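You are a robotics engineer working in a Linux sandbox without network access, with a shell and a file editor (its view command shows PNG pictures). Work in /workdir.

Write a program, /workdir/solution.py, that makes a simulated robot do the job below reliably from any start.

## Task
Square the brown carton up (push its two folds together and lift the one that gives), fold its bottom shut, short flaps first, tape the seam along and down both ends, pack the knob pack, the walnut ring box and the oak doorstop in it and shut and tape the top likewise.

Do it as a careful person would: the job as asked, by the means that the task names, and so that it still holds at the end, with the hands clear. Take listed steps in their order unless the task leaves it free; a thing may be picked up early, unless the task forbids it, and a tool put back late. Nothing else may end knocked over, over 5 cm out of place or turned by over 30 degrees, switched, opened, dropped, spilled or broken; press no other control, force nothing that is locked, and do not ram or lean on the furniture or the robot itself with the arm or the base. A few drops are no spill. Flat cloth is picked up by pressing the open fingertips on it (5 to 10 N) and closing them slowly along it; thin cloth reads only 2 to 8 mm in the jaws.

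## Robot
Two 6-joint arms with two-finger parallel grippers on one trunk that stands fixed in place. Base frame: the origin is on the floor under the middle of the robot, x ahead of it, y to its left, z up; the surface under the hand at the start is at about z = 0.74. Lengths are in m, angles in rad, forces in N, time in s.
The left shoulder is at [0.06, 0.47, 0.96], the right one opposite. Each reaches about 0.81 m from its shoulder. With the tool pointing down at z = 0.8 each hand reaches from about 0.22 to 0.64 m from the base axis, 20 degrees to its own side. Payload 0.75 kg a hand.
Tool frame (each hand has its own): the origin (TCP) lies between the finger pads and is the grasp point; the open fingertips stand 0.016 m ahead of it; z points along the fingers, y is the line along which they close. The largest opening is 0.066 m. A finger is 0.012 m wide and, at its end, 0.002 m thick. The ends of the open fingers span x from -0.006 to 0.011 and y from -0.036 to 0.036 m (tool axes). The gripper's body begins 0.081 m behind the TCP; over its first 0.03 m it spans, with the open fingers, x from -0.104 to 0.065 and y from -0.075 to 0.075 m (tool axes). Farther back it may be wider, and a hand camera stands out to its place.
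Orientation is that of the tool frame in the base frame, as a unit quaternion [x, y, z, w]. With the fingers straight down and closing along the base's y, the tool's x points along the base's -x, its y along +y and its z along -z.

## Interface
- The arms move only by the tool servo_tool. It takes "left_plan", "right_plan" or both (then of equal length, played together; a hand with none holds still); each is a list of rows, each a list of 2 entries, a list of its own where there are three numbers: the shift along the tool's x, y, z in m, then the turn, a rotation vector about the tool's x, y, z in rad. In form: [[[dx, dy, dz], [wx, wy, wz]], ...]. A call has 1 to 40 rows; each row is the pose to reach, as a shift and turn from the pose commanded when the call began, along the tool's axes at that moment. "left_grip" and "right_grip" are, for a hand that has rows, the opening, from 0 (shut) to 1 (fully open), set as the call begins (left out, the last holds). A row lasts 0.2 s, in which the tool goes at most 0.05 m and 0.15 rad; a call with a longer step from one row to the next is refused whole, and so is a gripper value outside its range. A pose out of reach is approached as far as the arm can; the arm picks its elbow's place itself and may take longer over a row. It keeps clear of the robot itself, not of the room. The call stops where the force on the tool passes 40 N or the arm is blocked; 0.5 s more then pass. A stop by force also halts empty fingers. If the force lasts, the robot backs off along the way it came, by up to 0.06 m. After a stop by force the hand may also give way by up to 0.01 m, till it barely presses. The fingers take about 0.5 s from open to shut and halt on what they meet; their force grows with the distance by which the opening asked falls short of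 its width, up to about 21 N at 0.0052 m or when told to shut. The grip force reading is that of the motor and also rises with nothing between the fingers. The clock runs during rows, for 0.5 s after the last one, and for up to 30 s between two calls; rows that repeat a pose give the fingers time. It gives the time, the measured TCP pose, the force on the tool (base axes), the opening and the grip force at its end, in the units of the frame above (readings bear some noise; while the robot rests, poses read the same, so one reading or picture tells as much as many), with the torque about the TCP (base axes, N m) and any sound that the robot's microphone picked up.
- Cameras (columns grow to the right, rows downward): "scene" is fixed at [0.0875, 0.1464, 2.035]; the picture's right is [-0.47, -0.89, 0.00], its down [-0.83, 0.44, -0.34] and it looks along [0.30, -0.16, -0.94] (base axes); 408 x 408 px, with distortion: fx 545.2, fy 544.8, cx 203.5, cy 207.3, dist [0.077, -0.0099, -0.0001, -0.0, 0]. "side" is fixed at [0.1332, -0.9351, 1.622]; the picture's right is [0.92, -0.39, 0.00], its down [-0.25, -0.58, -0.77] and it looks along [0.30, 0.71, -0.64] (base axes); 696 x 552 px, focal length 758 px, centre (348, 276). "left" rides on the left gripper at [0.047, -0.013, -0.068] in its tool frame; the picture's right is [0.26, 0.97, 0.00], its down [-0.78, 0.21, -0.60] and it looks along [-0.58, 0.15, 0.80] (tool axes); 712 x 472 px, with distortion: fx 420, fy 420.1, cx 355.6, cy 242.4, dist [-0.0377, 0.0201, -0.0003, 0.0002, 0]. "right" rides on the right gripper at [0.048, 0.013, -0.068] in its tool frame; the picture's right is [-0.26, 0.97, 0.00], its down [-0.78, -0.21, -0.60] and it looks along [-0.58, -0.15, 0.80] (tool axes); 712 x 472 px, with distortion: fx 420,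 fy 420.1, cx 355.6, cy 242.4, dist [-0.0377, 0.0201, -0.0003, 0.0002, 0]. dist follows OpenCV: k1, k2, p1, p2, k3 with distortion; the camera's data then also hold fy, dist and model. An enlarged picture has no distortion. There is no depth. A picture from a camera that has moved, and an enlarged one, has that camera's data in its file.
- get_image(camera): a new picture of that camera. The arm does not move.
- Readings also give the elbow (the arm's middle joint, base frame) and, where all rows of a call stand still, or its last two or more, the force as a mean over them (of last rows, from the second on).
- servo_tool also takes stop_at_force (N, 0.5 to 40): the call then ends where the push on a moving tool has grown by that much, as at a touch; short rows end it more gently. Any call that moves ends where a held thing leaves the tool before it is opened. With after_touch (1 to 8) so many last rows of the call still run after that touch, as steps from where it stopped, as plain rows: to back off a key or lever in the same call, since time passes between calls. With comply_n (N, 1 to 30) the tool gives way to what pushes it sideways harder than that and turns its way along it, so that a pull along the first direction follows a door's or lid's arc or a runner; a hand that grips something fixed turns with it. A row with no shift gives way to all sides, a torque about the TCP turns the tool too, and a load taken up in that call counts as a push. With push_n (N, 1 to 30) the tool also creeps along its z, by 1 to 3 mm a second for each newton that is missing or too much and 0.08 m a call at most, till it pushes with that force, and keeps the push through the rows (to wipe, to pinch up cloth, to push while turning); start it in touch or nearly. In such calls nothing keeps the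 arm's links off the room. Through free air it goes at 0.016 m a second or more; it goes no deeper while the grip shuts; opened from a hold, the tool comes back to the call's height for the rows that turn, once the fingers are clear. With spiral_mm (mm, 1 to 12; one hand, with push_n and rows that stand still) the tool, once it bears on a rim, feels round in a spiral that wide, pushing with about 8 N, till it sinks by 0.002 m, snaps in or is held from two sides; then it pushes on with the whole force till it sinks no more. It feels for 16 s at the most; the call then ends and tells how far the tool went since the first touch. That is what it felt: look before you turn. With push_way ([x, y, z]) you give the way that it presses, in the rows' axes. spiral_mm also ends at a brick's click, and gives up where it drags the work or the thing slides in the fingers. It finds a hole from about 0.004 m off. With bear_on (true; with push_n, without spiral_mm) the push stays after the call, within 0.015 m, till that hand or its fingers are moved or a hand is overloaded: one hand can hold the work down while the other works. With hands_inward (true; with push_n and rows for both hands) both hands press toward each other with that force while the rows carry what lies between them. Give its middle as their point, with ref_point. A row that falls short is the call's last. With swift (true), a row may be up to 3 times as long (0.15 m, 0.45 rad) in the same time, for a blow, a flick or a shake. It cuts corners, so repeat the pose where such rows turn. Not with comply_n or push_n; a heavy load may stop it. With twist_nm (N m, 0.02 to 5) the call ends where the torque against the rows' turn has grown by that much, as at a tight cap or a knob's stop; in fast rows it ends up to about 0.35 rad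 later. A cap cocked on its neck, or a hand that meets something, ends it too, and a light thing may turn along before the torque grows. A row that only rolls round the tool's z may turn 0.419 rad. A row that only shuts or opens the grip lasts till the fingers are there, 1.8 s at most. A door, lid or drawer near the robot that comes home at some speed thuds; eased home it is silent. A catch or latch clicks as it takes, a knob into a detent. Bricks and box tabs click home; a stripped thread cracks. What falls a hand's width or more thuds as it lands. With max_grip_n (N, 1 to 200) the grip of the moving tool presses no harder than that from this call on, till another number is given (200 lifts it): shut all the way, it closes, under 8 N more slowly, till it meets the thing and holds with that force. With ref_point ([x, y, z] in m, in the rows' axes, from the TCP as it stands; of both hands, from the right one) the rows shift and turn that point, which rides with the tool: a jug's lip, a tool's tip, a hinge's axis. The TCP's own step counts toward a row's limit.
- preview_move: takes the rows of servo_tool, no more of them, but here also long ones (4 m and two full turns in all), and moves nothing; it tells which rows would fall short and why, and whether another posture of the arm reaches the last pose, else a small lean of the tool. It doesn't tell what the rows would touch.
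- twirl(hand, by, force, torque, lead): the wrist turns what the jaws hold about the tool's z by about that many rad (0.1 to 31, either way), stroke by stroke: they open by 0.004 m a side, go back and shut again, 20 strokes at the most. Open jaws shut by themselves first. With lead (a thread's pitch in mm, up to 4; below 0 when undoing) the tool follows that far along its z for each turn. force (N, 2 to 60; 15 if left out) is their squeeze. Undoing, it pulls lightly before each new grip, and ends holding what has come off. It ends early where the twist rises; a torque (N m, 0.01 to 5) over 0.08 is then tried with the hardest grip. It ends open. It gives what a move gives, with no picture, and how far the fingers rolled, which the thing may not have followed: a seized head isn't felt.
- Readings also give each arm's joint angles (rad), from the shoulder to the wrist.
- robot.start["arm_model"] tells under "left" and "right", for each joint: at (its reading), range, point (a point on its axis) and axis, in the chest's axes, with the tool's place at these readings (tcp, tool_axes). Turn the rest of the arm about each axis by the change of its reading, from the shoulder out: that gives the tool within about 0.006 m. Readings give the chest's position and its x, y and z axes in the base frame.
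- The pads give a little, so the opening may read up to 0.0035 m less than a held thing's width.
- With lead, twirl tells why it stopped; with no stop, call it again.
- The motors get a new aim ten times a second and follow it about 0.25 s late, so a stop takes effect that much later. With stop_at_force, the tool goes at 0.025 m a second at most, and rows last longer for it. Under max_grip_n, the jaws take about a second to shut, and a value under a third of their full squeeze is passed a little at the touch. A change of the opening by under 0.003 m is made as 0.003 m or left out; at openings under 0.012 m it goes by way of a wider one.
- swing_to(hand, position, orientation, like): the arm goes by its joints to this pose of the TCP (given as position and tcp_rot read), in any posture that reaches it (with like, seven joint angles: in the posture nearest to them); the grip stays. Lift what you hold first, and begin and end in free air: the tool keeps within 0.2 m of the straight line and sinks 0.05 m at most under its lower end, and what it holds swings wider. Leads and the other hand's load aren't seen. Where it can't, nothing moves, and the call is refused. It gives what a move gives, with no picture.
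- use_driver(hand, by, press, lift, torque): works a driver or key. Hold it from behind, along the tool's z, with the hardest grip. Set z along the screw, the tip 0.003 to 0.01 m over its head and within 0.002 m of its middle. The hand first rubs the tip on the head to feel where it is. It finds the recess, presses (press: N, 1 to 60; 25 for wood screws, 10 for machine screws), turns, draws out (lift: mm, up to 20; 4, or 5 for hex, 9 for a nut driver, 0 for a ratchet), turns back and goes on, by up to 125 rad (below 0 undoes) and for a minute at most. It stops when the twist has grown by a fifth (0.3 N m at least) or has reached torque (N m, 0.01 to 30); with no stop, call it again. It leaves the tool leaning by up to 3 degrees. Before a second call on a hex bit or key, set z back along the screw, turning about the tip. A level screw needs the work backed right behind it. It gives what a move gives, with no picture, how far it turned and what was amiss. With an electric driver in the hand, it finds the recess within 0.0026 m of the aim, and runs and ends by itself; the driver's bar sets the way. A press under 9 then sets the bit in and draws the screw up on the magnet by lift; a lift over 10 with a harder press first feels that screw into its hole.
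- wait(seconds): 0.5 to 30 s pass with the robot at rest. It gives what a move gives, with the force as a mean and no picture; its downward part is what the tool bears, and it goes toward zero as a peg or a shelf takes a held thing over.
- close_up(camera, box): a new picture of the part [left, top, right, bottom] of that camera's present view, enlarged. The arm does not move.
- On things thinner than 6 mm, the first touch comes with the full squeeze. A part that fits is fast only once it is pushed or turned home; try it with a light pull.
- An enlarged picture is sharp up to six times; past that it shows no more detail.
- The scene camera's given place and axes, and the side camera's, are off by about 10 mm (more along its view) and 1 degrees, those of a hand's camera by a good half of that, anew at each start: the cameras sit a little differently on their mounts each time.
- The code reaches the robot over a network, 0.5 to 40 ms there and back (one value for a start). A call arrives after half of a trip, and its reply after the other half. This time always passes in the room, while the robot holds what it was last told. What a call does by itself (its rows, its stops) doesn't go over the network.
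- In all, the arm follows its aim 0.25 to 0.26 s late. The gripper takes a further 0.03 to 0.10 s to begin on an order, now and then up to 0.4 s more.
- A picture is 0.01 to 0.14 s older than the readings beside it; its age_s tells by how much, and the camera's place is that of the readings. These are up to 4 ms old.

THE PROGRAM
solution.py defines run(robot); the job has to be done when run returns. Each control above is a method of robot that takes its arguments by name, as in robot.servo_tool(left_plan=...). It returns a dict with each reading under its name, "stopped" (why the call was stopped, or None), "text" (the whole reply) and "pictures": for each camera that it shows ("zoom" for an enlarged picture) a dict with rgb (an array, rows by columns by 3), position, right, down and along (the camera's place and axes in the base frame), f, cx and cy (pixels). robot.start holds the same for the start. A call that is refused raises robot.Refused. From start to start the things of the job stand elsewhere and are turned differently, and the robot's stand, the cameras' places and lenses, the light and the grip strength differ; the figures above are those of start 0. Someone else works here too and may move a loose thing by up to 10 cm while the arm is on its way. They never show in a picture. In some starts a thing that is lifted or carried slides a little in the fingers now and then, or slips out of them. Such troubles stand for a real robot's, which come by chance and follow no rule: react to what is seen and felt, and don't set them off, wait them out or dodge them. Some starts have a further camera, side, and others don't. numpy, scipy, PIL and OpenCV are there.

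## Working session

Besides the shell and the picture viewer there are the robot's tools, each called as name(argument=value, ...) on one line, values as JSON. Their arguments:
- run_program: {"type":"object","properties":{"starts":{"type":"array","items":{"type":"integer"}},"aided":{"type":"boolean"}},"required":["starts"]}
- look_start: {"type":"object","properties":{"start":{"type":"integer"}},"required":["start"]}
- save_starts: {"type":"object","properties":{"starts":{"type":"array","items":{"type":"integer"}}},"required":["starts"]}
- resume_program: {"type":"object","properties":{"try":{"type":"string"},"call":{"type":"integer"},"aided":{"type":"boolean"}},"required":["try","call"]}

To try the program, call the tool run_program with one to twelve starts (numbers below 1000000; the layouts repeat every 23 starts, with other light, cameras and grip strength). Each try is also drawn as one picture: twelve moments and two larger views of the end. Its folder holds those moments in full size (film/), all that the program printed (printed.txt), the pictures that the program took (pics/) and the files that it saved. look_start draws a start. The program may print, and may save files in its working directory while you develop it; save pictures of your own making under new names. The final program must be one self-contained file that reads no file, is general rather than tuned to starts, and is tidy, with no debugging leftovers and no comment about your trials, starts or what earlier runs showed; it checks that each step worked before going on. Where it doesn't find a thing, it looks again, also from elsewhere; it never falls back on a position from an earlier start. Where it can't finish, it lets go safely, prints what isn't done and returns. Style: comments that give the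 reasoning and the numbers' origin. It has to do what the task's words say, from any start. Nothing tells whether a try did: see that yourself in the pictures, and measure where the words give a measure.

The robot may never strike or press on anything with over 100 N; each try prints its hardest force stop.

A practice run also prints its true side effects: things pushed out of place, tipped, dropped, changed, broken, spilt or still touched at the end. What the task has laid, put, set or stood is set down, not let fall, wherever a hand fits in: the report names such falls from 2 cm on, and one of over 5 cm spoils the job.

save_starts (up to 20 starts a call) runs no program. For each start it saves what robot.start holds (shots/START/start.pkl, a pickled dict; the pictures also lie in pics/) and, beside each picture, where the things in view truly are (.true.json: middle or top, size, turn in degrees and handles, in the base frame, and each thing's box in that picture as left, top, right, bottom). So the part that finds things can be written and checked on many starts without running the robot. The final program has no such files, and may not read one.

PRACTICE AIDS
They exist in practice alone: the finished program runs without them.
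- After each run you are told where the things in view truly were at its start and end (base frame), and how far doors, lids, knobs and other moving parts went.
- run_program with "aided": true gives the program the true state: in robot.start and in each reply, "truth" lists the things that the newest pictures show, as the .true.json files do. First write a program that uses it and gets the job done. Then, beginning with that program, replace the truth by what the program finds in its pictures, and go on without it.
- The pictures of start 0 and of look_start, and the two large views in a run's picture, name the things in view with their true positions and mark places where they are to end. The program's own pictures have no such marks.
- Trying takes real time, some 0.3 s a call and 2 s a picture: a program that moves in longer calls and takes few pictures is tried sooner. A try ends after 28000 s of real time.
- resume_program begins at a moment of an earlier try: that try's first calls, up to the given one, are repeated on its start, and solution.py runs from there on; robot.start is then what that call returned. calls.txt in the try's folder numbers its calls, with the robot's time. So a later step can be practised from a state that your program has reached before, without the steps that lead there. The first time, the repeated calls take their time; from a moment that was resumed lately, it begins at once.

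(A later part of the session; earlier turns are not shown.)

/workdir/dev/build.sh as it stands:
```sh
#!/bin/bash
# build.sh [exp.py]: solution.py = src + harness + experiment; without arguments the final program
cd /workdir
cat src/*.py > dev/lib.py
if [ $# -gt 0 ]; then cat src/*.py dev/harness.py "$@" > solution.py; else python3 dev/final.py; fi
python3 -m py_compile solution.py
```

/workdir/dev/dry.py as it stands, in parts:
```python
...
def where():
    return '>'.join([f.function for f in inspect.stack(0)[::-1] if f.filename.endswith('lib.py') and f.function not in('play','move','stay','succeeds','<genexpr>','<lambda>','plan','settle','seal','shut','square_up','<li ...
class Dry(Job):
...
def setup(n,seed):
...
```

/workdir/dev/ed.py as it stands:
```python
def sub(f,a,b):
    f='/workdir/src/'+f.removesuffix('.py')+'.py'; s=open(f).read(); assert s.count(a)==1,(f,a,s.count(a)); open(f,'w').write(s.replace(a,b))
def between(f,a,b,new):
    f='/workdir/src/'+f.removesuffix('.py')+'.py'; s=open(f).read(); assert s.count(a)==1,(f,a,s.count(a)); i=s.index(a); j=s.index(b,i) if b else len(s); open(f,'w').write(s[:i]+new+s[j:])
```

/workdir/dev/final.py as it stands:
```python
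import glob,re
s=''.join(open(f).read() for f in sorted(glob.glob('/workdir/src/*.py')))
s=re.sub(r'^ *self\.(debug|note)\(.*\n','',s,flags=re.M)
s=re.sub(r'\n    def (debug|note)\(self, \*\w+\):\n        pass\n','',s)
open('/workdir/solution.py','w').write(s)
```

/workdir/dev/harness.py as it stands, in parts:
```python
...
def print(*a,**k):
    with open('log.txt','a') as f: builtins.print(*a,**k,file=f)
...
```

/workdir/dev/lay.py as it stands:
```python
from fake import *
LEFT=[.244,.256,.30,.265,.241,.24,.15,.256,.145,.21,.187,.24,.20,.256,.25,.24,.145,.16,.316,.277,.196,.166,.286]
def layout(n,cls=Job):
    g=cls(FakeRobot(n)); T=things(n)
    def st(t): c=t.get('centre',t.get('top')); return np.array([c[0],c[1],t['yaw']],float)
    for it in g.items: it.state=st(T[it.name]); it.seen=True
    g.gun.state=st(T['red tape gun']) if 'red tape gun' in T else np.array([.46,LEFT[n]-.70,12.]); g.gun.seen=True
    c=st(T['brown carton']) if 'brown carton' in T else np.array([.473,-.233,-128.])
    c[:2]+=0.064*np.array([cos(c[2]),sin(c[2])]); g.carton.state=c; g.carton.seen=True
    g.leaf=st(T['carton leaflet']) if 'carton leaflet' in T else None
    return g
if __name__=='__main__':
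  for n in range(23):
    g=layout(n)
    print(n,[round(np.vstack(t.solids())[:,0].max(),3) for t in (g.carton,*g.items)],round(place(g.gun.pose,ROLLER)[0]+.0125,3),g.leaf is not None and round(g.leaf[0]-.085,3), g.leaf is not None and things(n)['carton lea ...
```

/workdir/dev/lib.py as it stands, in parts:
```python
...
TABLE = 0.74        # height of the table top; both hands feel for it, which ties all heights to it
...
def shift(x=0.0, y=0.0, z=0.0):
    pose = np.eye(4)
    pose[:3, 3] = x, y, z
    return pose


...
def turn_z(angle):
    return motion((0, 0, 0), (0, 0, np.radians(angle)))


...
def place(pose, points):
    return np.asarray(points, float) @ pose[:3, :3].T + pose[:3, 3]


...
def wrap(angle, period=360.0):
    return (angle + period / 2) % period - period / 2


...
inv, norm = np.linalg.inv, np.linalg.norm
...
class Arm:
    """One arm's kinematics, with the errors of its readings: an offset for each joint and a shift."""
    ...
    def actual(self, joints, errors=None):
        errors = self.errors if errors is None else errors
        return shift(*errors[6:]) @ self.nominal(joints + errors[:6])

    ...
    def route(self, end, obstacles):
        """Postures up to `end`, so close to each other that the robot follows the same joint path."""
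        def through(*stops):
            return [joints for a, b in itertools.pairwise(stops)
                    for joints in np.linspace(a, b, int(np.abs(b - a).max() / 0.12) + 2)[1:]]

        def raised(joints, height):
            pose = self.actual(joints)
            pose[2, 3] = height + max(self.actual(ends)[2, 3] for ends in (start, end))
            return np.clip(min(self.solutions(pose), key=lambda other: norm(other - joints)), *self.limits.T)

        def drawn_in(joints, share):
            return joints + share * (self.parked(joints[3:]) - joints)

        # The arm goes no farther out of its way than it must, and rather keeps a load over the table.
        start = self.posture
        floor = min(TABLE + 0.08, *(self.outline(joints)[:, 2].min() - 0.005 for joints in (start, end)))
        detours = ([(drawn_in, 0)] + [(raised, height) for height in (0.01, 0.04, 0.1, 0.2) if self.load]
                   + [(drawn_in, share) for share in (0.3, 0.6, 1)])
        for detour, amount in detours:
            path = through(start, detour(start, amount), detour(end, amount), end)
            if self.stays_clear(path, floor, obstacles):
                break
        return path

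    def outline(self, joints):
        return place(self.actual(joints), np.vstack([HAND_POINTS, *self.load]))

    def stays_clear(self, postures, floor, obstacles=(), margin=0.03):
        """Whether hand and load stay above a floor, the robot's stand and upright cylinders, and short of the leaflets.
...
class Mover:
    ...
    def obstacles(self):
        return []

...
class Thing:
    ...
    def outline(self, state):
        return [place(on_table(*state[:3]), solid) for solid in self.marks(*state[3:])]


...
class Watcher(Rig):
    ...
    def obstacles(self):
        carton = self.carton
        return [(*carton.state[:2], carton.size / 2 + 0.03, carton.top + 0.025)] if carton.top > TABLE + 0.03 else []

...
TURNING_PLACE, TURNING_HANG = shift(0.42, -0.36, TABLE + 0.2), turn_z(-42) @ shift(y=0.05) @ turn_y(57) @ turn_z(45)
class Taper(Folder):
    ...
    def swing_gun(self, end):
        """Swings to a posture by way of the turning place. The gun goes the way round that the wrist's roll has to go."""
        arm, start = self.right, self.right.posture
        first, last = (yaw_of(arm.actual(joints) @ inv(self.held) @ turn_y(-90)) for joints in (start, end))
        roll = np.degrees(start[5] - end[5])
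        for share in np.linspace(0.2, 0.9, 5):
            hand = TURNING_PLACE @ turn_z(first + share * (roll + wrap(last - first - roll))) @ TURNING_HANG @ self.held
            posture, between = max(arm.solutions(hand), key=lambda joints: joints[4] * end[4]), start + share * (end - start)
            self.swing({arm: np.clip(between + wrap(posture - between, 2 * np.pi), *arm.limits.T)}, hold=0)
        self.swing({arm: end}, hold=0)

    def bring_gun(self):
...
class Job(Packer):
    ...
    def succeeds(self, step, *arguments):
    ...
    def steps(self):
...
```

```bash
cd /workdir; sed -n 160,294p src/f_items.py; grep -n "stays_clear" src/*.py
```

```text
    def pick(self, item, choose):
        """Takes the item up as choose() has it, which returns a way and a place; returns arm, grip and that place."""
        def plan():
            chosen[:] = way, _ = choose()
            hand = item.pose @ way.grip
            return {way.arm: [self.over(hand), hand]}

        def nearer():
            arm, grip = chosen[0]
            self.settle({arm: shift(z=0.028) @ item.pose @ grip}, step=0.015)

        chosen = []
        self.close_in(item, plan, by_hand=True, nearer=nearer, grip=item.opening / FULL_OPEN)
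        (arm, grip), target = chosen
        hand = item.pose @ grip
        self.lower(arm, hand, step=0.01, within=0.0025)
        self.grip([arm], 0)
        item.seen = False
        arm.load = [place(inv(grip), solid) for solid in item.shape()]
        arm.put_back = partial(self.set_down, arm, item, grip, item.pose)
        self.move({arm: [shift(z=0.025) @ hand, self.over(hand)]}, step=0.015)
        if abs(arm.width - item.width) > 0.008:
            raise Failed(f"the {item.name} is not held squarely")
        self.check_hold(arm, item, grip)
        return arm, grip, target

    def set_down(self, arm, item, grip, spot):
        self.approach({arm: [self.over(spot @ grip), spot @ grip]}, hold=2)
        self.learn([arm])
        seat = self.check_hold(arm, item, grip)
        # What has swivelled in the fingers is levelled by the table.
        hand = shift(*(spot @ seat)[:3, 3] - (spot @ grip)[:3, 3]) @ spot @ grip
        self.settle({arm: shift(z=0.025) @ hand}, within=0.003)
        self.settle({arm: hand}, step=0.008, within=0.003)
        self.grip([arm], item.opening)
        item.state, item.seen = np.r_[spot[:2, 3], yaw_of(spot)], True
        self.move({arm: [shift(z=0.025) @ hand, self.over(hand)]})
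        self.park(arm)

    def pulls(self, item, blocked):
        """The shifts toward the robot that bring an item to where it can be gripped, the shortest first."""
        start = item.solids()[0]
        taken = Plan.covered(self.others(item), 1.0, 0.01) & ~Plan.covered([start], margin=0.006)
        for length, heading in itertools.product(np.arange(0.04, 0.21, 0.02), (180, 160, 200, 140, 220, 120, 240)):
            pull = length * np.array([cos(heading), sin(heading), 0])
            if (Plan.covered([np.vstack([start, start + pull])]) & taken | Plan.covered([start + pull]) & ~self.table).any():
                continue
            if all(any(self.ways(item, shift(*share * pull) @ item.pose, blocked, (0,))) for share in (1, 0.8)):    # it may lag
                yield pull

    def rake_plan(self, item):
        """An arm, and the way on which its shut fingertips draw an item in.

        They bear on a flat top, a little behind its middle so that it does not tip. The wedge would shoot away
        from under them, so they reach over it and hook its far side.
        """
        def hand(arm, tip, lean):
            outward = np.degrees(np.arctan2(*(tip - arm.shoulder)[1::-1]))
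            return shift(*tip) @ turn_z(outward) @ turn_y(-lean) @ DOWN @ shift(x=-0.0085)

        blocked = self.in_the_way_of(item, margin=0.005)
        for pull in self.pulls(item, blocked):
            way = pull / norm(pull)
            if item.wedge and abs(way @ item.pose[:3, 1]) < 0.8:
                continue
            tip = place(item.pose, (0.008, 0, 0.009)) - 0.046 * way if item.wedge else place(item.pose, (0, 0, item.height))
            for lean, arm in itertools.product((40, 46) if item.wedge else (40, 46, 52, 57), self.arms):
                ends = [hand(arm, tip - 0.005 * way, lean), hand(arm, tip + pull + item.wedge * 0.015 * way, 30)]
                # With the wrist nearer than 0.46 m, so flat a hand would be in line with the forearm.
                if (all(0.46 < norm(arm.wrist(pose)) < arm.REACH - 0.01 for pose in ends)
                        and self.has_room(*ends, 0, blocked) and arm.posture_for(ends) is not None):
                    return arm, ends[:1] + interpolate({0: ends[0]}, {0: ends[1:]}, 0.015, 0.1)[0]
        raise Failed(f"there is no way to get at the {item.name}")

    def rake(self, item):
        """Draws in an item that no grip gets at. The hand goes out to it in a straight line, as the leaflets are near."""
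        def plan():
            chosen[:] = arm, path = self.rake_plan(item)
            return {arm: [shift(z=0.07) @ path[-1], shift(z=0.05) @ path[0], *path]}

        def nearer():
            arm, path = chosen
            self.settle({arm: [shift(z=high) @ path[0] for high in (0.05, 0.03)]}, within=0.004)

        chosen = []
        self.close_in(item, plan, nearer=nearer, grip=0.0)
        arm, path = chosen
        if item.wedge:
            self.lower(arm, path[0], step=0.008, within=0.003)
            self.move({arm: path}, step=0.01)
            self.rise([arm], 0.07)
        else:
            self.slide({arm: path})
        item.state[:2] += (path[-1] - path[0])[:2, 3]
        self.park(arm)

    def set_aside(self, item, zones):
        def choose():
            if move := self.plan_move(item, zones):
                return move
            raise Failed(f"there is no room for the {item.name}")

        self.find(item)
        if any(self.ways(item, item.pose, self.in_the_way_of(item), (0, 15, -15))):
            arm, grip, spot = self.pick(item, choose)
            self.set_down(arm, item, grip, spot)
        else:
            self.rake(item)

    def rearrange(self, misplaced, zones):
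        """Sets items aside until none is misplaced. Where one cannot be moved, its neighbour makes room for the hand."""
        stuck = []
        for _ in range(10):
            for item in self.items:
                self.find(item)
            if not any(map(misplaced, self.items)):
                return
            # From left to right, as the room on the left is scarce and only the left arm reaches it.
            item = min(filter(misplaced, self.items), key=lambda item: (stuck.count(item), -item.state[1]))
            neighbours = sorted(self.items, key=lambda other: norm(other.state[:2] - item.state[:2]))[1:]
            if stuck.count(item) > len(neighbours) + 1:
                break
            if item in stuck and neighbours:
                self.succeeds(self.set_aside, neighbours[(stuck.count(item) - 1) % len(neighbours)],
                              [Plan.covered(item.solids(), margin=0.11), *zones, Plan.covered(STANDING_ROOM)])
            if not self.succeeds(self.set_aside, item, zones):
                stuck.append(item)
        raise Failed("the items cannot be put where they are needed")

    def make_room(self, needed, *later):
        """Clears the items from under the solids of the next step, and if possible from those of later ones."""
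        crowded = Plan.covered(needed, margin=0.008)
        self.rearrange(lambda item: (Plan.covered(item.solids()) & crowded).any(),
                       [Plan.covered(solids, margin=0.016) for solids in (needed, *later, STANDING_ROOM)])
src/a_core.py:293:            if self.stays_clear(path, floor, obstacles):
src/a_core.py:300:    def stays_clear(self, postures, floor, obstacles=(), margin=0.03):
src/c_cal.py:94:                        and norm((posture - last)[3:]) > 0.9 and arm.stays_clear([posture], TABLE + 0.08)
src/f_items.py:92:        return posture is not None and posture[4] > 0 and arm.stays_clear([posture], TABLE + 0.003, margin=0.01)
```

```bash
cd /workdir; cp -r src dev/src_114; cat > dev/ed_m.py <<'E'
from ed import *
sub('j_tape','''            hand = TURNING_PLACE @ turn_z(first + share * (roll + wrap(last - first - roll))) @ TURNING_HANG @ self.held
''','''            hand = TURNING_PLACE @ turn_z(first + share * (roll + wrap(last - first - roll))) @ TURNING_HANG @ self.held
            for x, y, radius, _ in self.obstacles():    # the nose gives the carton a wide berth
                nearest = norm(place(hand, np.vstack(arm.load))[:, :2] - (x, y), axis=1).min()
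                hand = shift(y=min(nearest - radius - 0.02, 0)) @ hand
''')
E
cat dev/ed.py; cd dev; PYTHONPATH=. python3 ed_m.py; cat ../src/*.py > lib.py
cat > gq.py <<'E'
from dry import *
import dry
_route=Arm.route
LOG=[]
def why(s,p,floor,obst,margin=.03):
    x,y,z=np.vstack([s.outline(q) for q in p]).T
    d={'floor':floor-z,'stand':np.minimum(.2+margin-x,.833+.6*margin-z),'leaf':np.minimum(x-s.far-np.minimum(.005+.45*(z-TABLE),.03),1.03-z)}
    for cx,cy,r,t in obst: d['carton']=np.minimum(t-z,r-np.hypot(x-cx,y-cy))
    return ' '.join('%s%.0f'%(k,v.max()*1e3) for k,v in d.items() if v.max()>0)
def route(s,end,obst):
    p=_route(s,end,obst)
    if s.load and 'swing_gun' in where():
        L=place(inv(G[0].held),(.03,0,.025)); c=np.array([place(s.actual(q),L) for q in [s.posture]+p]); way=norm(np.diff(c,axis=0),axis=1).sum()
        low=[place(s.actual(q),np.vstack(s.load))[:,2].min()-TABLE for q in p]
        floor=min(TABLE+.08,*(s.outline(j)[:,2].min()-.005 for j in (s.posture,end)))
        w=why(s,np.linspace(s.posture,end,12),floor,obst)
        if w or VERB: LOG.append('\n    %s way %.2f minx %.2f low<%.2f %s>%s %s'%(where().split('>')[0][:3],way,c[:,0].min(),max(low),c[0].round(2),c[-1].round(2),w))
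    return p
Arm.route=route; G=[0]; VERB=os.environ.get('V')
class Tr(Dry):
    def take_gun(s):
        s.carton.state[:2]+=s.rng.uniform((-.008,-.022),(.008,.005)); Dry.take_gun(s)
dry.Dry=Tr
def sim(a):
    n,seed,last=a; LOG.clear(); G[0]=g=setup(n,seed)
    for name,step in list(g.steps())[2:last]:
        if not any(g.succeeds(step) for _ in range(2)): g.log.append('NOT DONE '+name); break
        g.log.append('|')
    print(n,seed,''.join(g.log),*LOG,*['\n    x %s %s %.0f'%(*k,d*1e3) for k,d in g.hits.items() if 'swing' in k[1] and not(k[0]=='stand' and 'bring' in k[1])],flush=True)
if __name__=='__main__':
    seeds=eval(sys.argv[1]); last=int(sys.argv[2]); ns=list(map(int,sys.argv[3:])) or range(23)
    from multiprocessing import Pool
    Pool(2).map(sim,[(n,s,last) for s in seeds for n in ns],1)
E
V=1 OMP_NUM_THREADS=1 python3 gq.py [0] 5 15; OMP_NUM_THREADS=1 python3 gq.py [0] 99 2 5 18 20
```

```text
def sub(f,a,b):
    f='/workdir/src/'+f.removesuffix('.py')+'.py'; s=open(f).read(); assert s.count(a)==1,(f,a,s.count(a)); open(f,'w').write(s.replace(a,b))
def between(f,a,b,new):
    f='/workdir/src/'+f.removesuffix('.py')+'.py'; s=open(f).read(); assert s.count(a)==1,(f,a,s.count(a)); i=s.index(a); j=s.index(b,i) if b else len(s); open(f,'w').write(s[:i]+new+s[j:])
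15 0 wo||| 
    bri way 0.21 minx 0.43 low<0.13 [ 0.48 -0.41  0.95]>[ 0.43 -0.28  0.94] floor8 
    bri way 0.07 minx 0.38 low<0.08 [ 0.43 -0.28  0.94]>[ 0.38 -0.32  0.94]  
    bri way 0.03 minx 0.35 low<0.08 [ 0.38 -0.32  0.94]>[ 0.35 -0.33  0.94]  
    bri way 0.05 minx 0.34 low<0.08 [ 0.35 -0.33  0.94]>[ 0.35 -0.38  0.94]  
    bri way 0.05 minx 0.35 low<0.08 [ 0.35 -0.38  0.94]>[ 0.38 -0.42  0.94]  
    bri way 0.53 minx 0.38 low<0.28 [ 0.38 -0.42  0.94]>[ 0.52 -0.17  1.08] carton11 
    put way 0.66 minx 0.35 low<0.32 [ 0.35 -0.04  1.12]>[ 0.36 -0.4   0.94] carton44 
    put way 0.05 minx 0.34 low<0.08 [ 0.36 -0.4   0.94]>[ 0.34 -0.36  0.94]  
    put way 0.04 minx 0.34 low<0.08 [ 0.34 -0.36  0.94]>[ 0.36 -0.32  0.94]  
    put way 0.06 minx 0.36 low<0.08 [ 0.36 -0.32  0.94]>[ 0.41 -0.29  0.94]  
    put way 0.05 minx 0.41 low<0.08 [ 0.41 -0.29  0.94]>[ 0.46 -0.29  0.94]  
    put way 0.19 minx 0.46 low<0.13 [ 0.46 -0.29  0.94]>[ 0.48 -0.41  0.94] floor11
2 0 wko||||k|o|w|| 
    bri way 0.17 minx 0.43 low<0.13 [ 0.48 -0.38  0.95]>[ 0.43 -0.28  0.94] floor8 
    bri way 0.53 minx 0.38 low<0.28 [ 0.38 -0.42  0.94]>[ 0.52 -0.17  1.08] carton10 
    put way 0.65 minx 0.35 low<0.31 [ 0.35 -0.05  1.12]>[ 0.35 -0.4   0.94] carton43 
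    put way 0.16 minx 0.46 low<0.13 [ 0.46 -0.29  0.94]>[ 0.47 -0.38  0.94] floor12 
    bri way 0.17 minx 0.43 low<0.13 [ 0.48 -0.38  0.95]>[ 0.43 -0.28  0.94] floor8 
    bri way 0.48 minx 0.38 low<0.22 [ 0.38 -0.42  0.94]>[ 0.53 -0.16  1.02] floor15 carton14 
    put way 0.59 minx 0.35 low<0.26 [ 0.36 -0.04  1.06]>[ 0.35 -0.4   0.94] floor4 carton25 
    put way 0.16 minx 0.46 low<0.13 [ 0.46 -0.29  0.94]>[ 0.48 -0.38  0.95] floor3
5 0 oww||||o|kk|w|| 
    bri way 0.18 minx 0.43 low<0.13 [ 0.44 -0.39  0.95]>[ 0.43 -0.28  0.94] floor5 
    bri way 0.53 minx 0.38 low<0.28 [ 0.38 -0.42  0.94]>[ 0.53 -0.17  1.08] carton12 
    put way 0.65 minx 0.35 low<0.32 [ 0.36 -0.05  1.12]>[ 0.35 -0.4   0.94] carton46 
    put way 0.17 minx 0.44 low<0.13 [ 0.46 -0.29  0.94]>[ 0.44 -0.39  0.95] floor4 
    bri way 0.18 minx 0.43 low<0.13 [ 0.44 -0.39  0.95]>[ 0.43 -0.28  0.94] floor5 
    bri way 0.48 minx 0.38 low<0.22 [ 0.38 -0.42  0.94]>[ 0.53 -0.16  1.02] floor15 carton13 
    put way 0.59 minx 0.35 low<0.26 [ 0.36 -0.04  1.06]>[ 0.35 -0.4   0.94] floor4 carton25 
    put way 0.17 minx 0.44 low<0.13 [ 0.46 -0.29  0.94]>[ 0.44 -0.39  0.95] floor1
18 0 wko||||o|k|w|| 
    bri way 0.14 minx 0.45 low<0.13 [ 0.45 -0.36  0.95]>[ 0.5  -0.36  0.94] floor1 
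    bri way 0.06 minx 0.45 low<0.09 [ 0.47 -0.42  0.94]>[ 0.45 -0.43  0.94] floor2 
    bri way 0.05 minx 0.42 low<0.09 [ 0.45 -0.43  0.94]>[ 0.42 -0.44  0.94] floor0 
    put way 0.68 minx 0.36 low<0.32 [ 0.36 -0.04  1.12]>[ 0.44 -0.44  0.94] carton14 
    put way 0.05 minx 0.44 low<0.09 [ 0.44 -0.44  0.94]>[ 0.46 -0.42  0.94] floor2 
    put way 0.05 minx 0.46 low<0.09 [ 0.46 -0.42  0.94]>[ 0.49 -0.4   0.94] floor1 
    put way 0.14 minx 0.44 low<0.12 [ 0.5  -0.35  0.93]>[ 0.44 -0.37  0.94] floor1 
    bri way 0.14 minx 0.45 low<0.13 [ 0.45 -0.36  0.95]>[ 0.5  -0.36  0.94] floor1 
    bri way 0.06 minx 0.45 low<0.09 [ 0.47 -0.42  0.94]>[ 0.45 -0.43  0.94] floor2 
    bri way 0.05 minx 0.42 low<0.09 [ 0.45 -0.43  0.94]>[ 0.42 -0.44  0.94] floor0 
    bri way 0.45 minx 0.42 low<0.22 [ 0.42 -0.44  0.94]>[ 0.52 -0.16  1.02] floor9 
    put way 0.05 minx 0.44 low<0.09 [ 0.44 -0.44  0.94]>[ 0.46 -0.42  0.94] floor2 
    put way 0.05 minx 0.46 low<0.09 [ 0.46 -0.42  0.94]>[ 0.49 -0.4   0.94] floor2 
    put way 0.14 minx 0.44 low<0.12 [ 0.5  -0.35  0.93]>[ 0.44 -0.37  0.94] floor3
20 0 wkk||
    !shut>lay_tape>hold_down: the left arm does not reach [ 0.376 -0.031  0.929] ||k|oo|w|| 
    bri way 0.27 minx 0.43 low<0.13 [ 0.48 -0.49  0.95]>[ 0.43 -0.28  0.94] floor8 
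    bri way 0.54 minx 0.38 low<0.28 [ 0.38 -0.42  0.94]>[ 0.53 -0.17  1.08] carton13 
    put way 0.68 minx 0.17 low<0.25 [0.17 0.07 1.06]>[ 0.35 -0.4   0.94] carton29 
    put way 0.26 minx 0.46 low<0.13 [ 0.46 -0.29  0.94]>[ 0.47 -0.49  0.94] floor13 
    bri way 0.27 minx 0.43 low<0.13 [ 0.48 -0.49  0.95]>[ 0.43 -0.28  0.94] floor8 
    bri way 0.55 minx 0.38 low<0.28 [ 0.38 -0.42  0.94]>[ 0.53 -0.15  1.08] carton7 
    put way 0.67 minx 0.35 low<0.31 [ 0.36 -0.03  1.12]>[ 0.35 -0.4   0.94] carton43 
    put way 0.26 minx 0.46 low<0.13 [ 0.46 -0.29  0.94]>[ 0.47 -0.49  0.94] floor13 
    bri way 0.27 minx 0.43 low<0.13 [ 0.48 -0.49  0.95]>[ 0.43 -0.28  0.94] floor8 
    bri way 0.48 minx 0.38 low<0.22 [ 0.38 -0.42  0.94]>[ 0.52 -0.16  1.02] floor15 carton14 
    put way 0.59 minx 0.35 low<0.26 [ 0.35 -0.04  1.06]>[ 0.35 -0.4   0.94] floor4 carton24 
    put way 0.26 minx 0.46 low<0.13 [ 0.46 -0.29  0.94]>[ 0.48 -0.49  0.95] floor3
```

```bash
cd /workdir/dev; cat > gr.py <<'E'
from dry import *
import dry
_route=Arm.route
LOG=[]; G=[0]; TOT=[0,0]
def why(s,p,floor,obst,margin=.03):
    x,y,z=np.vstack([s.outline(q) for q in p]).T
    d={'floor':floor-z,'stand':np.minimum(.2+margin-x,.833+.6*margin-z),'leaf':np.minimum(x-s.far-np.minimum(.005+.45*(z-TABLE),.03),1.03-z)}
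    for cx,cy,r,t in obst: d['carton']=np.minimum(t-z,r-np.hypot(x-cx,y-cy))
    return ','.join('%s%.0f'%(k,v.max()*1e3) for k,v in d.items() if v.max()>0)
def route(s,end,obst):
    p=_route(s,end,obst)
    if s.load:
        gun='gun' in where() or len(s.load)>2
        L=place(inv(G[0].held),(.03,0,.025)) if gun else np.vstack(s.load).mean(0); c=np.array([place(s.actual(q),L) for q in [s.posture]+p]); d=norm(np.diff(c,axis=0),axis=1)
        n=G[0].n; off=d[(c[1:,0]<.29)|(c[1:,1]>LEFT[n]-.01)|(c[1:,1]<LEFT[n]-.79)].sum()
        if not gun: TOT[0]+=d.sum(); TOT[1]+=off
        floor=min(TABLE+.08,*(s.outline(j)[:,2].min()-.005 for j in (s.posture,end)))
        if off>0.03: LOG.append('\n    %s %s way %.2f off %.2f %s>%s ends[%s] direct[%s]'%(where()[-26:],s.name[0],d.sum(),off,c[0].round(2),c[-1].round(2),why(s,[s.posture,end],floor,obst),why(s,np.linspace(s.posture,end,20),floor,obst)))
    return p
Arm.route=route
class Tr(Dry):
    def take_gun(s):
        s.carton.state[:2]+=s.rng.uniform((-.008,-.018),(.008,.005)); Dry.take_gun(s)
dry.Dry=Tr
def sim(a):
    n,seed,last=a; LOG.clear(); TOT[:]=0,0; G[0]=g=setup(n,seed); g.n=n
    for name,step in list(g.steps())[2:last]:
        if not any(g.succeeds(step) for _ in range(2)): g.log.append('NOT DONE '+name); break
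        g.log.append('|')
    print(n,seed,''.join(g.log),'items %.1f off %.2f'%tuple(TOT),*LOG,*['\n    x %s %s %.0f'%(*k,d*1e3) for k,d in g.hits.items() if 'swing' in k[1] and not(k[0]=='stand' and 'bring' in k[1])],flush=True)
if __name__=='__main__':
    seeds=eval(sys.argv[1]); last=int(sys.argv[2]); ns=list(map(int,sys.argv[3:])) or range(23)
    from multiprocessing import Pool
    Pool(2).map(sim,[(n,s,last) for s in seeds for n in ns],1)
E
OMP_NUM_THREADS=1 python3 gr.py [0] 99 2>&1 | cut -c1-190
```

```text
0 0 ko||||k|o|w|| items 2.0 off 0.04 
    set_down>approach>swing l way 0.21 off 0.04 [0.36 0.2  0.82]>[0.45 0.2  0.82] ends[] direct[floor17]
1 0 ow||||o|kk|w|| items 2.1 off 0.02
2 0 wko||||k|o|w|| items 2.1 off 0.00
3 0 kow||||k|o|w|| items 1.8 off 0.00
4 0 wk||||k|o|w|| items 2.2 off 0.30 
    close_in>approach>swing l way 0.71 off 0.30 [0.51 0.1  0.82]>[0.36 0.01 0.96] ends[carton23] direct[carton57]
5 0 oww||||o|kk|w|| items 2.5 off 0.10 
    set_down>approach>swing l way 0.56 off 0.10 [0.39 0.23 0.84]>[ 0.54 -0.07  0.84] ends[] direct[floor61]
6 0 wko||||k|o|w|| items 4.4 off 0.16 
    set_down>approach>swing r way 1.37 off 0.16 [0.34 0.04 0.84]>[ 0.59 -0.45  0.84] ends[leaf7] direct[leaf19]
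8 0 ok||||k|o|w|| items 2.4 off 0.53 
    close_in>approach>swing l way 0.69 off 0.53 [0.52 0.12 0.83]>[0.36 0.01 0.97] ends[carton16] direct[carton58]
7 0 kwo||||o|k|w|| items 2.2 off 0.00
9 0 wk||||k|oo|w|| items 4.7 off 1.90 
    set_down>approach>swing l way 0.75 off 0.07 [ 0.37 -0.05  0.81]>[0.58 0.2  0.81] ends[stand1] direct[floor104,stand1] 
    set_down>approach>swing l way 1.57 off 1.44 [0.5  0.1  0.84]>[0.45 0.16 0.84] ends[carton24] direct[floor21,carton45] 
    close_in>approach>swing l way 0.67 off 0.39 [0.41 0.16 0.82]>[ 0.37 -0.    0.96] ends[carton41] direct[carton64]
10 0 wook||||k|o|w|| items 3.0 off 0.50 
    set_down>approach>swing l way 0.43 off 0.04 [ 0.29 -0.02  0.83]>[0.58 0.17 0.83] ends[] direct[floor12] 
    close_in>approach>swing l way 0.67 off 0.46 [0.46 0.15 0.82]>[0.37 0.02 0.96] ends[carton29] direct[carton62]
11 0 wo||||o|kk|w|| items 3.6 off 1.46 
    set_down>approach>swing l way 1.60 off 1.46 [0.59 0.16 0.82]>[0.52 0.18 0.82] ends[carton19] direct[floor25,carton19]
12 0 ok||||o|kk|w|| items 4.5 off 2.49 
    set_down>approach>swing l way 1.25 off 1.19 [0.46 0.18 0.83]>[0.41 0.16 0.83] ends[carton22] direct[floor2,carton24] 
    close_in>approach>swing l way 1.54 off 1.29 [0.33 0.16 0.82]>[0.36 0.02 0.96] ends[carton37] direct[carton74]
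13 0 owk||||k|o|w|| items 2.5 off 0.00
14 0 wo||||o|kk|w|| items 2.0 off 0.00
16 0 kwo||||k|o|w|| items 3.5 off 0.00
17 0 owkk||||k|o|w|| items 3.1 off 0.01
15 0 wo||||o|kk|ww|| items 3.3 off 0.56 
    set_down>approach>swing r way 1.21 off 0.56 [ 0.62 -0.32  0.84]>[ 0.61 -0.32  0.84] ends[leaf13] direct[leaf13]
19 0 ko||||o|k|w|| items 1.6 off 0.00
18 0 wko||||o|k|w|| items 2.2 off 0.00
21 0 kwo||||k|o|w|| items 3.1 off 0.00
20 0 wkk||||k|oo|w|| items 6.9 off 3.68 
    set_down>approach>swing l way 2.32 off 1.96 [ 0.58 -0.01  0.81]>[0.31 0.09 0.81] ends[stand2] direct[floor103,stand2] 
    set_down>approach>swing l way 1.38 off 1.31 [0.55 0.14 0.84]>[0.47 0.15 0.84] ends[carton11] direct[carton20] 
    close_in>approach>swing l way 0.68 off 0.41 [0.46 0.15 0.82]>[ 0.37 -0.01  0.96] ends[carton33] direct[carton63]
22 0 ok||||k|o|w|| items 2.8 off 0.47 
    close_in>approach>swing r way 1.28 off 0.47 [ 0.58 -0.3   0.82]>[ 0.37 -0.03  0.96] ends[leaf8] direct[leaf8,carton37]
```

```bash
cd /workdir/dev; cat > ed_m.py <<'E'
from ed import *
sub('a_core','''        floor = min(TABLE + 0.08, *(self.outline(joints)[:, 2].min() - 0.005 for joints in (start, end)))
''','''        at_ends = np.vstack([self.outline(start), self.outline(end)])
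        floor = min(TABLE + 0.08, at_ends[:, 2].min() - 0.005)
        # A load that is taken up or set down within the margins may stay as near as that on its way up and down.
        snug = ([(x, y, norm(at_ends[at_ends[:, 2] < top, :2] - (x, y), axis=1).min(initial=radius) - 0.004, top)
                 for x, y, radius, top in obstacles], 0.02) if self.load else (obstacles,)
''')
sub('a_core','''            path = through(start, detour(start, amount), detour(end, amount), end)
            if self.stays_clear(path, floor, obstacles):
''','''            via = detour(start, amount), detour(end, amount)
            path = through(start, *via, end)
            if self.stays_clear(through(*via), floor, obstacles) and self.stays_clear(path, floor, *snug):
''')
E
PYTHONPATH=. python3 ed_m.py; cat ../src/*.py > lib.py; sed -i "s/if 'swing' in k\[1\] and not(k\[0\]=='stand' and 'bring' in k\[1\])/if 'swing' in k[1] and not(k[0]=='stand' and 'bring' in k[1])/" gr.py; OMP_NUM_THREADS=1 python3 gr.py [0] 99 4 6 8 9 10 11 12 15 20 22 2>&1 | cut -c1-190
```

```text
4 0 wk||||k|o|w|| items 1.8 off 0.00
6 0 wko||||k|o|w|| items 4.4 off 0.16 
    set_down>approach>swing r way 1.37 off 0.16 [0.34 0.04 0.84]>[ 0.59 -0.45  0.84] ends[leaf7] direct[leaf19]
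8 0 ok||||k|o|w|| items 2.1 off 0.00
9 0 wk||||k|oo|w|| items 3.3 off 0.07 
    set_down>approach>swing l way 0.75 off 0.07 [ 0.37 -0.05  0.81]>[0.58 0.2  0.81] ends[stand1] direct[floor104,stand1]
10 0 wook||||k|o|w|| items 2.6 off 0.04 
    set_down>approach>swing l way 0.43 off 0.04 [ 0.29 -0.02  0.83]>[0.58 0.17 0.83] ends[] direct[floor12]
11 0 wo||||o|kk|w|| items 2.2 off 0.00
12 0 ok||||o|kk|w|| items 2.4 off 0.00
15 0 wo||||o|kk|ww|| items 3.3 off 0.56 
    set_down>approach>swing r way 1.21 off 0.56 [ 0.62 -0.32  0.84]>[ 0.61 -0.32  0.84] ends[leaf13] direct[leaf13]
20 0 wkk||||k|oo|w|| items 3.8 off 0.00
22 0 ok||||k|o|w|| items 2.8 off 0.47 
    close_in>approach>swing r way 1.28 off 0.47 [ 0.58 -0.3   0.82]>[ 0.37 -0.03  0.96] ends[leaf8] direct[leaf8,carton37]
```

```bash
cd /workdir/dev; cat > ed_m.py <<'E'
from ed import *
between('a_core','''        # The arm goes no farther out of its way than it must''','''    def outline(self''','''        # The arm goes no farther out of its way than it must.
        start = self.posture
        at_ends = np.vstack([self.outline(start), self.outline(end)])
        floor = min(TABLE + 0.08, at_ends[:, 2].min() - 0.005)
        detours, snug, margin = [(drawn_in, share) for share in (0, 0.3, 0.6, 1)], obstacles, 0.03
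        if self.load:   # it is rather kept over the table, and goes up and down as near to things as it is at the ends
            detours[1:1], margin = [(raised, height) for height in (0.01, 0.04, 0.1, 0.2)], 0.02
            snug = [(x, y, norm(at_ends[at_ends[:, 2] < top, :2] - (x, y), axis=1).min(initial=radius) - 0.004, top)
                    for x, y, radius, top in obstacles]
        for detour, amount in detours:
            via = detour(start, amount), detour(end, amount)
            path = through(start, *via, end)
            if self.stays_clear(through(*via), floor, obstacles) and self.stays_clear(path, floor, snug, margin):
                break
        return path

''')
E
PYTHONPATH=. python3 ed_m.py; ./build.sh; OMP_NUM_THREADS=1 python3 gr.py [1] 99 2>&1 | cut -c1-170
```

```text
0 1 (knob [  0.     0.01 -10.91])ko||||k|o|w|| items 2.0 off 0.05 
    set_down>approach>swing l way 0.21 off 0.05 [0.37 0.2  0.82]>[0.45 0.2  0.82] ends[] direct[floor17]
1 1 (waln [-0.02  0.   -5.16])ow||||k|o|w|| items 1.9 off 0.03
3 1 (cart [-0.02  0.02  1.68])kow||||k|o|w|| items 1.9 off 0.00
2 1 (waln [ 0.   -0.    1.53])wko||||k|o|w|| items 2.1 off 0.00
4 1 (cart [ 0.   -0.05 14.03])wkk||||k|o|w|| items 2.9 off 0.37 
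    set_down>approach>swing l way 0.40 off 0.06 [ 0.27 -0.01  0.83]>[0.56 0.14 0.83] ends[] direct[floor10] 
    close_in>approach>swing r way 1.22 off 0.31 [ 0.59 -0.36  0.82]>[ 0.37 -0.05  0.96] ends[leaf18] direct[leaf18,carton31]
5 1 (oak  [ 0.04 -0.02 -5.93])oww||||o|kk|w|| items 2.5 off 0.10 
    set_down>approach>swing l way 0.55 off 0.10 [0.39 0.23 0.84]>[ 0.54 -0.07  0.84] ends[] direct[floor61]
6 1 (knob [ -0.01   0.05 -14.36])wko||||k|o|w|| items 3.5 off 0.21 
    set_down>approach>swing r way 1.40 off 0.21 [0.34 0.04 0.84]>[ 0.59 -0.45  0.84] ends[leaf7] direct[leaf19]
7 1 (waln [ 0.   -0.04  8.88])kow||||o|k|w|| items 2.2 off 0.00
9 1 (tape [0.04 0.05 9.75])wk||||k|oo|w|| items 2.9 off 0.00
10 1 (oak  [ 0.02  0.01 11.22])wook||||k|o|w|| items 2.6 off 0.04 
    set_down>approach>swing l way 0.43 off 0.04 [ 0.29 -0.02  0.83]>[0.58 0.17 0.83] ends[] direct[floor12]
8 1 (cart [ 0.05  0.02 -8.49])oko||||k|o|w|| items 3.2 off 0.08 
    close_in>approach>swing r way 1.16 off 0.08 [ 0.58 -0.43  0.82]>[ 0.36 -0.04  0.96] ends[leaf16] direct[leaf16,carton26] 
    x stand close_in>approach>swing 12
11 1 (knob [-0.02 -0.   11.5 ])wo||||o|kk|w|| items 2.0 off 0.00
12 1 (tape [ 0.04 -0.05 -6.99])oko||||k|o|w|| items 2.9 off 0.00
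13 1 (tape [  0.06   0.05 -12.66])owkk||||k|o|w|| items 3.8 off 0.36 
    close_in>approach>swing r way 1.30 off 0.36 [ 0.56 -0.23  0.82]>[ 0.37 -0.05  0.96] ends[] direct[carton48]
14 1 (waln [-0.01 -0.   13.74])wo||||o|kk|w|| items 2.4 off 0.00
16 1 (cart [  0.04  -0.02 -19.72])kwo||||k|o|w|| items 5.0 off 0.60 
    set_down>approach>swing r way 1.55 off 0.26 [ 0.39 -0.    0.82]>[ 0.58 -0.37  0.82] ends[leaf16] direct[floor0,leaf16] 
    set_down>approach>swing l way 0.32 off 0.03 [ 0.31 -0.02  0.83]>[0.56 0.15 0.83] ends[] direct[floor2] 
    set_down>approach>swing r way 0.70 off 0.04 [0.29 0.05 0.82]>[ 0.31 -0.49  0.82] ends[stand13] direct[floor6,stand13] 
    close_in>approach>swing r way 1.37 off 0.27 [ 0.58 -0.37  0.82]>[ 0.37 -0.04  0.96] ends[leaf16] direct[leaf16,carton36]
15 1 (knob [ 0.   -0.05  7.79])wok||||k|o|w|| items 3.3 off 0.32 
    close_in>approach>swing r way 1.29 off 0.32 [ 0.59 -0.33  0.82]>[ 0.36 -0.02  0.96] ends[leaf9] direct[leaf9,carton34]
17 1 (knob [-0.01 -0.06  8.88])owk||||k|o|w|| items 2.5 off 0.00
18 1 (tape [ 0.01 -0.05  4.65])wko||||o|k|w|| items 2.1 off 0.00
19 1 (knob [  0.06   0.   -16.55])ok||||k|o|w|| items 2.8 off 0.50 
    close_in>approach>swing r way 1.30 off 0.50 [ 0.6  -0.32  0.82]>[ 0.36 -0.05  0.96] ends[leaf13] direct[leaf13,carton34]
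21 1 (knob [-0.07  0.03 -7.06])wok||||k|o|w|| items 3.2 off 0.06 
    set_down>approach>swing l way 0.38 off 0.05 [ 0.27 -0.    0.82]>[0.54 0.14 0.82] ends[stand8] direct[floor11,stand8]
20 1 (waln [  0.05  -0.05 -13.2 ])wkk||||k|oo|w|| items 3.3 off 0.00
22 1 (knob [ -0.03   0.05 -18.62])ok||||k|o|w|| items 2.8 off 0.39 
    close_in>approach>swing r way 1.24 off 0.39 [ 0.58 -0.31  0.82]>[ 0.36 -0.03  0.96] ends[leaf8] direct[leaf8,carton36]
```

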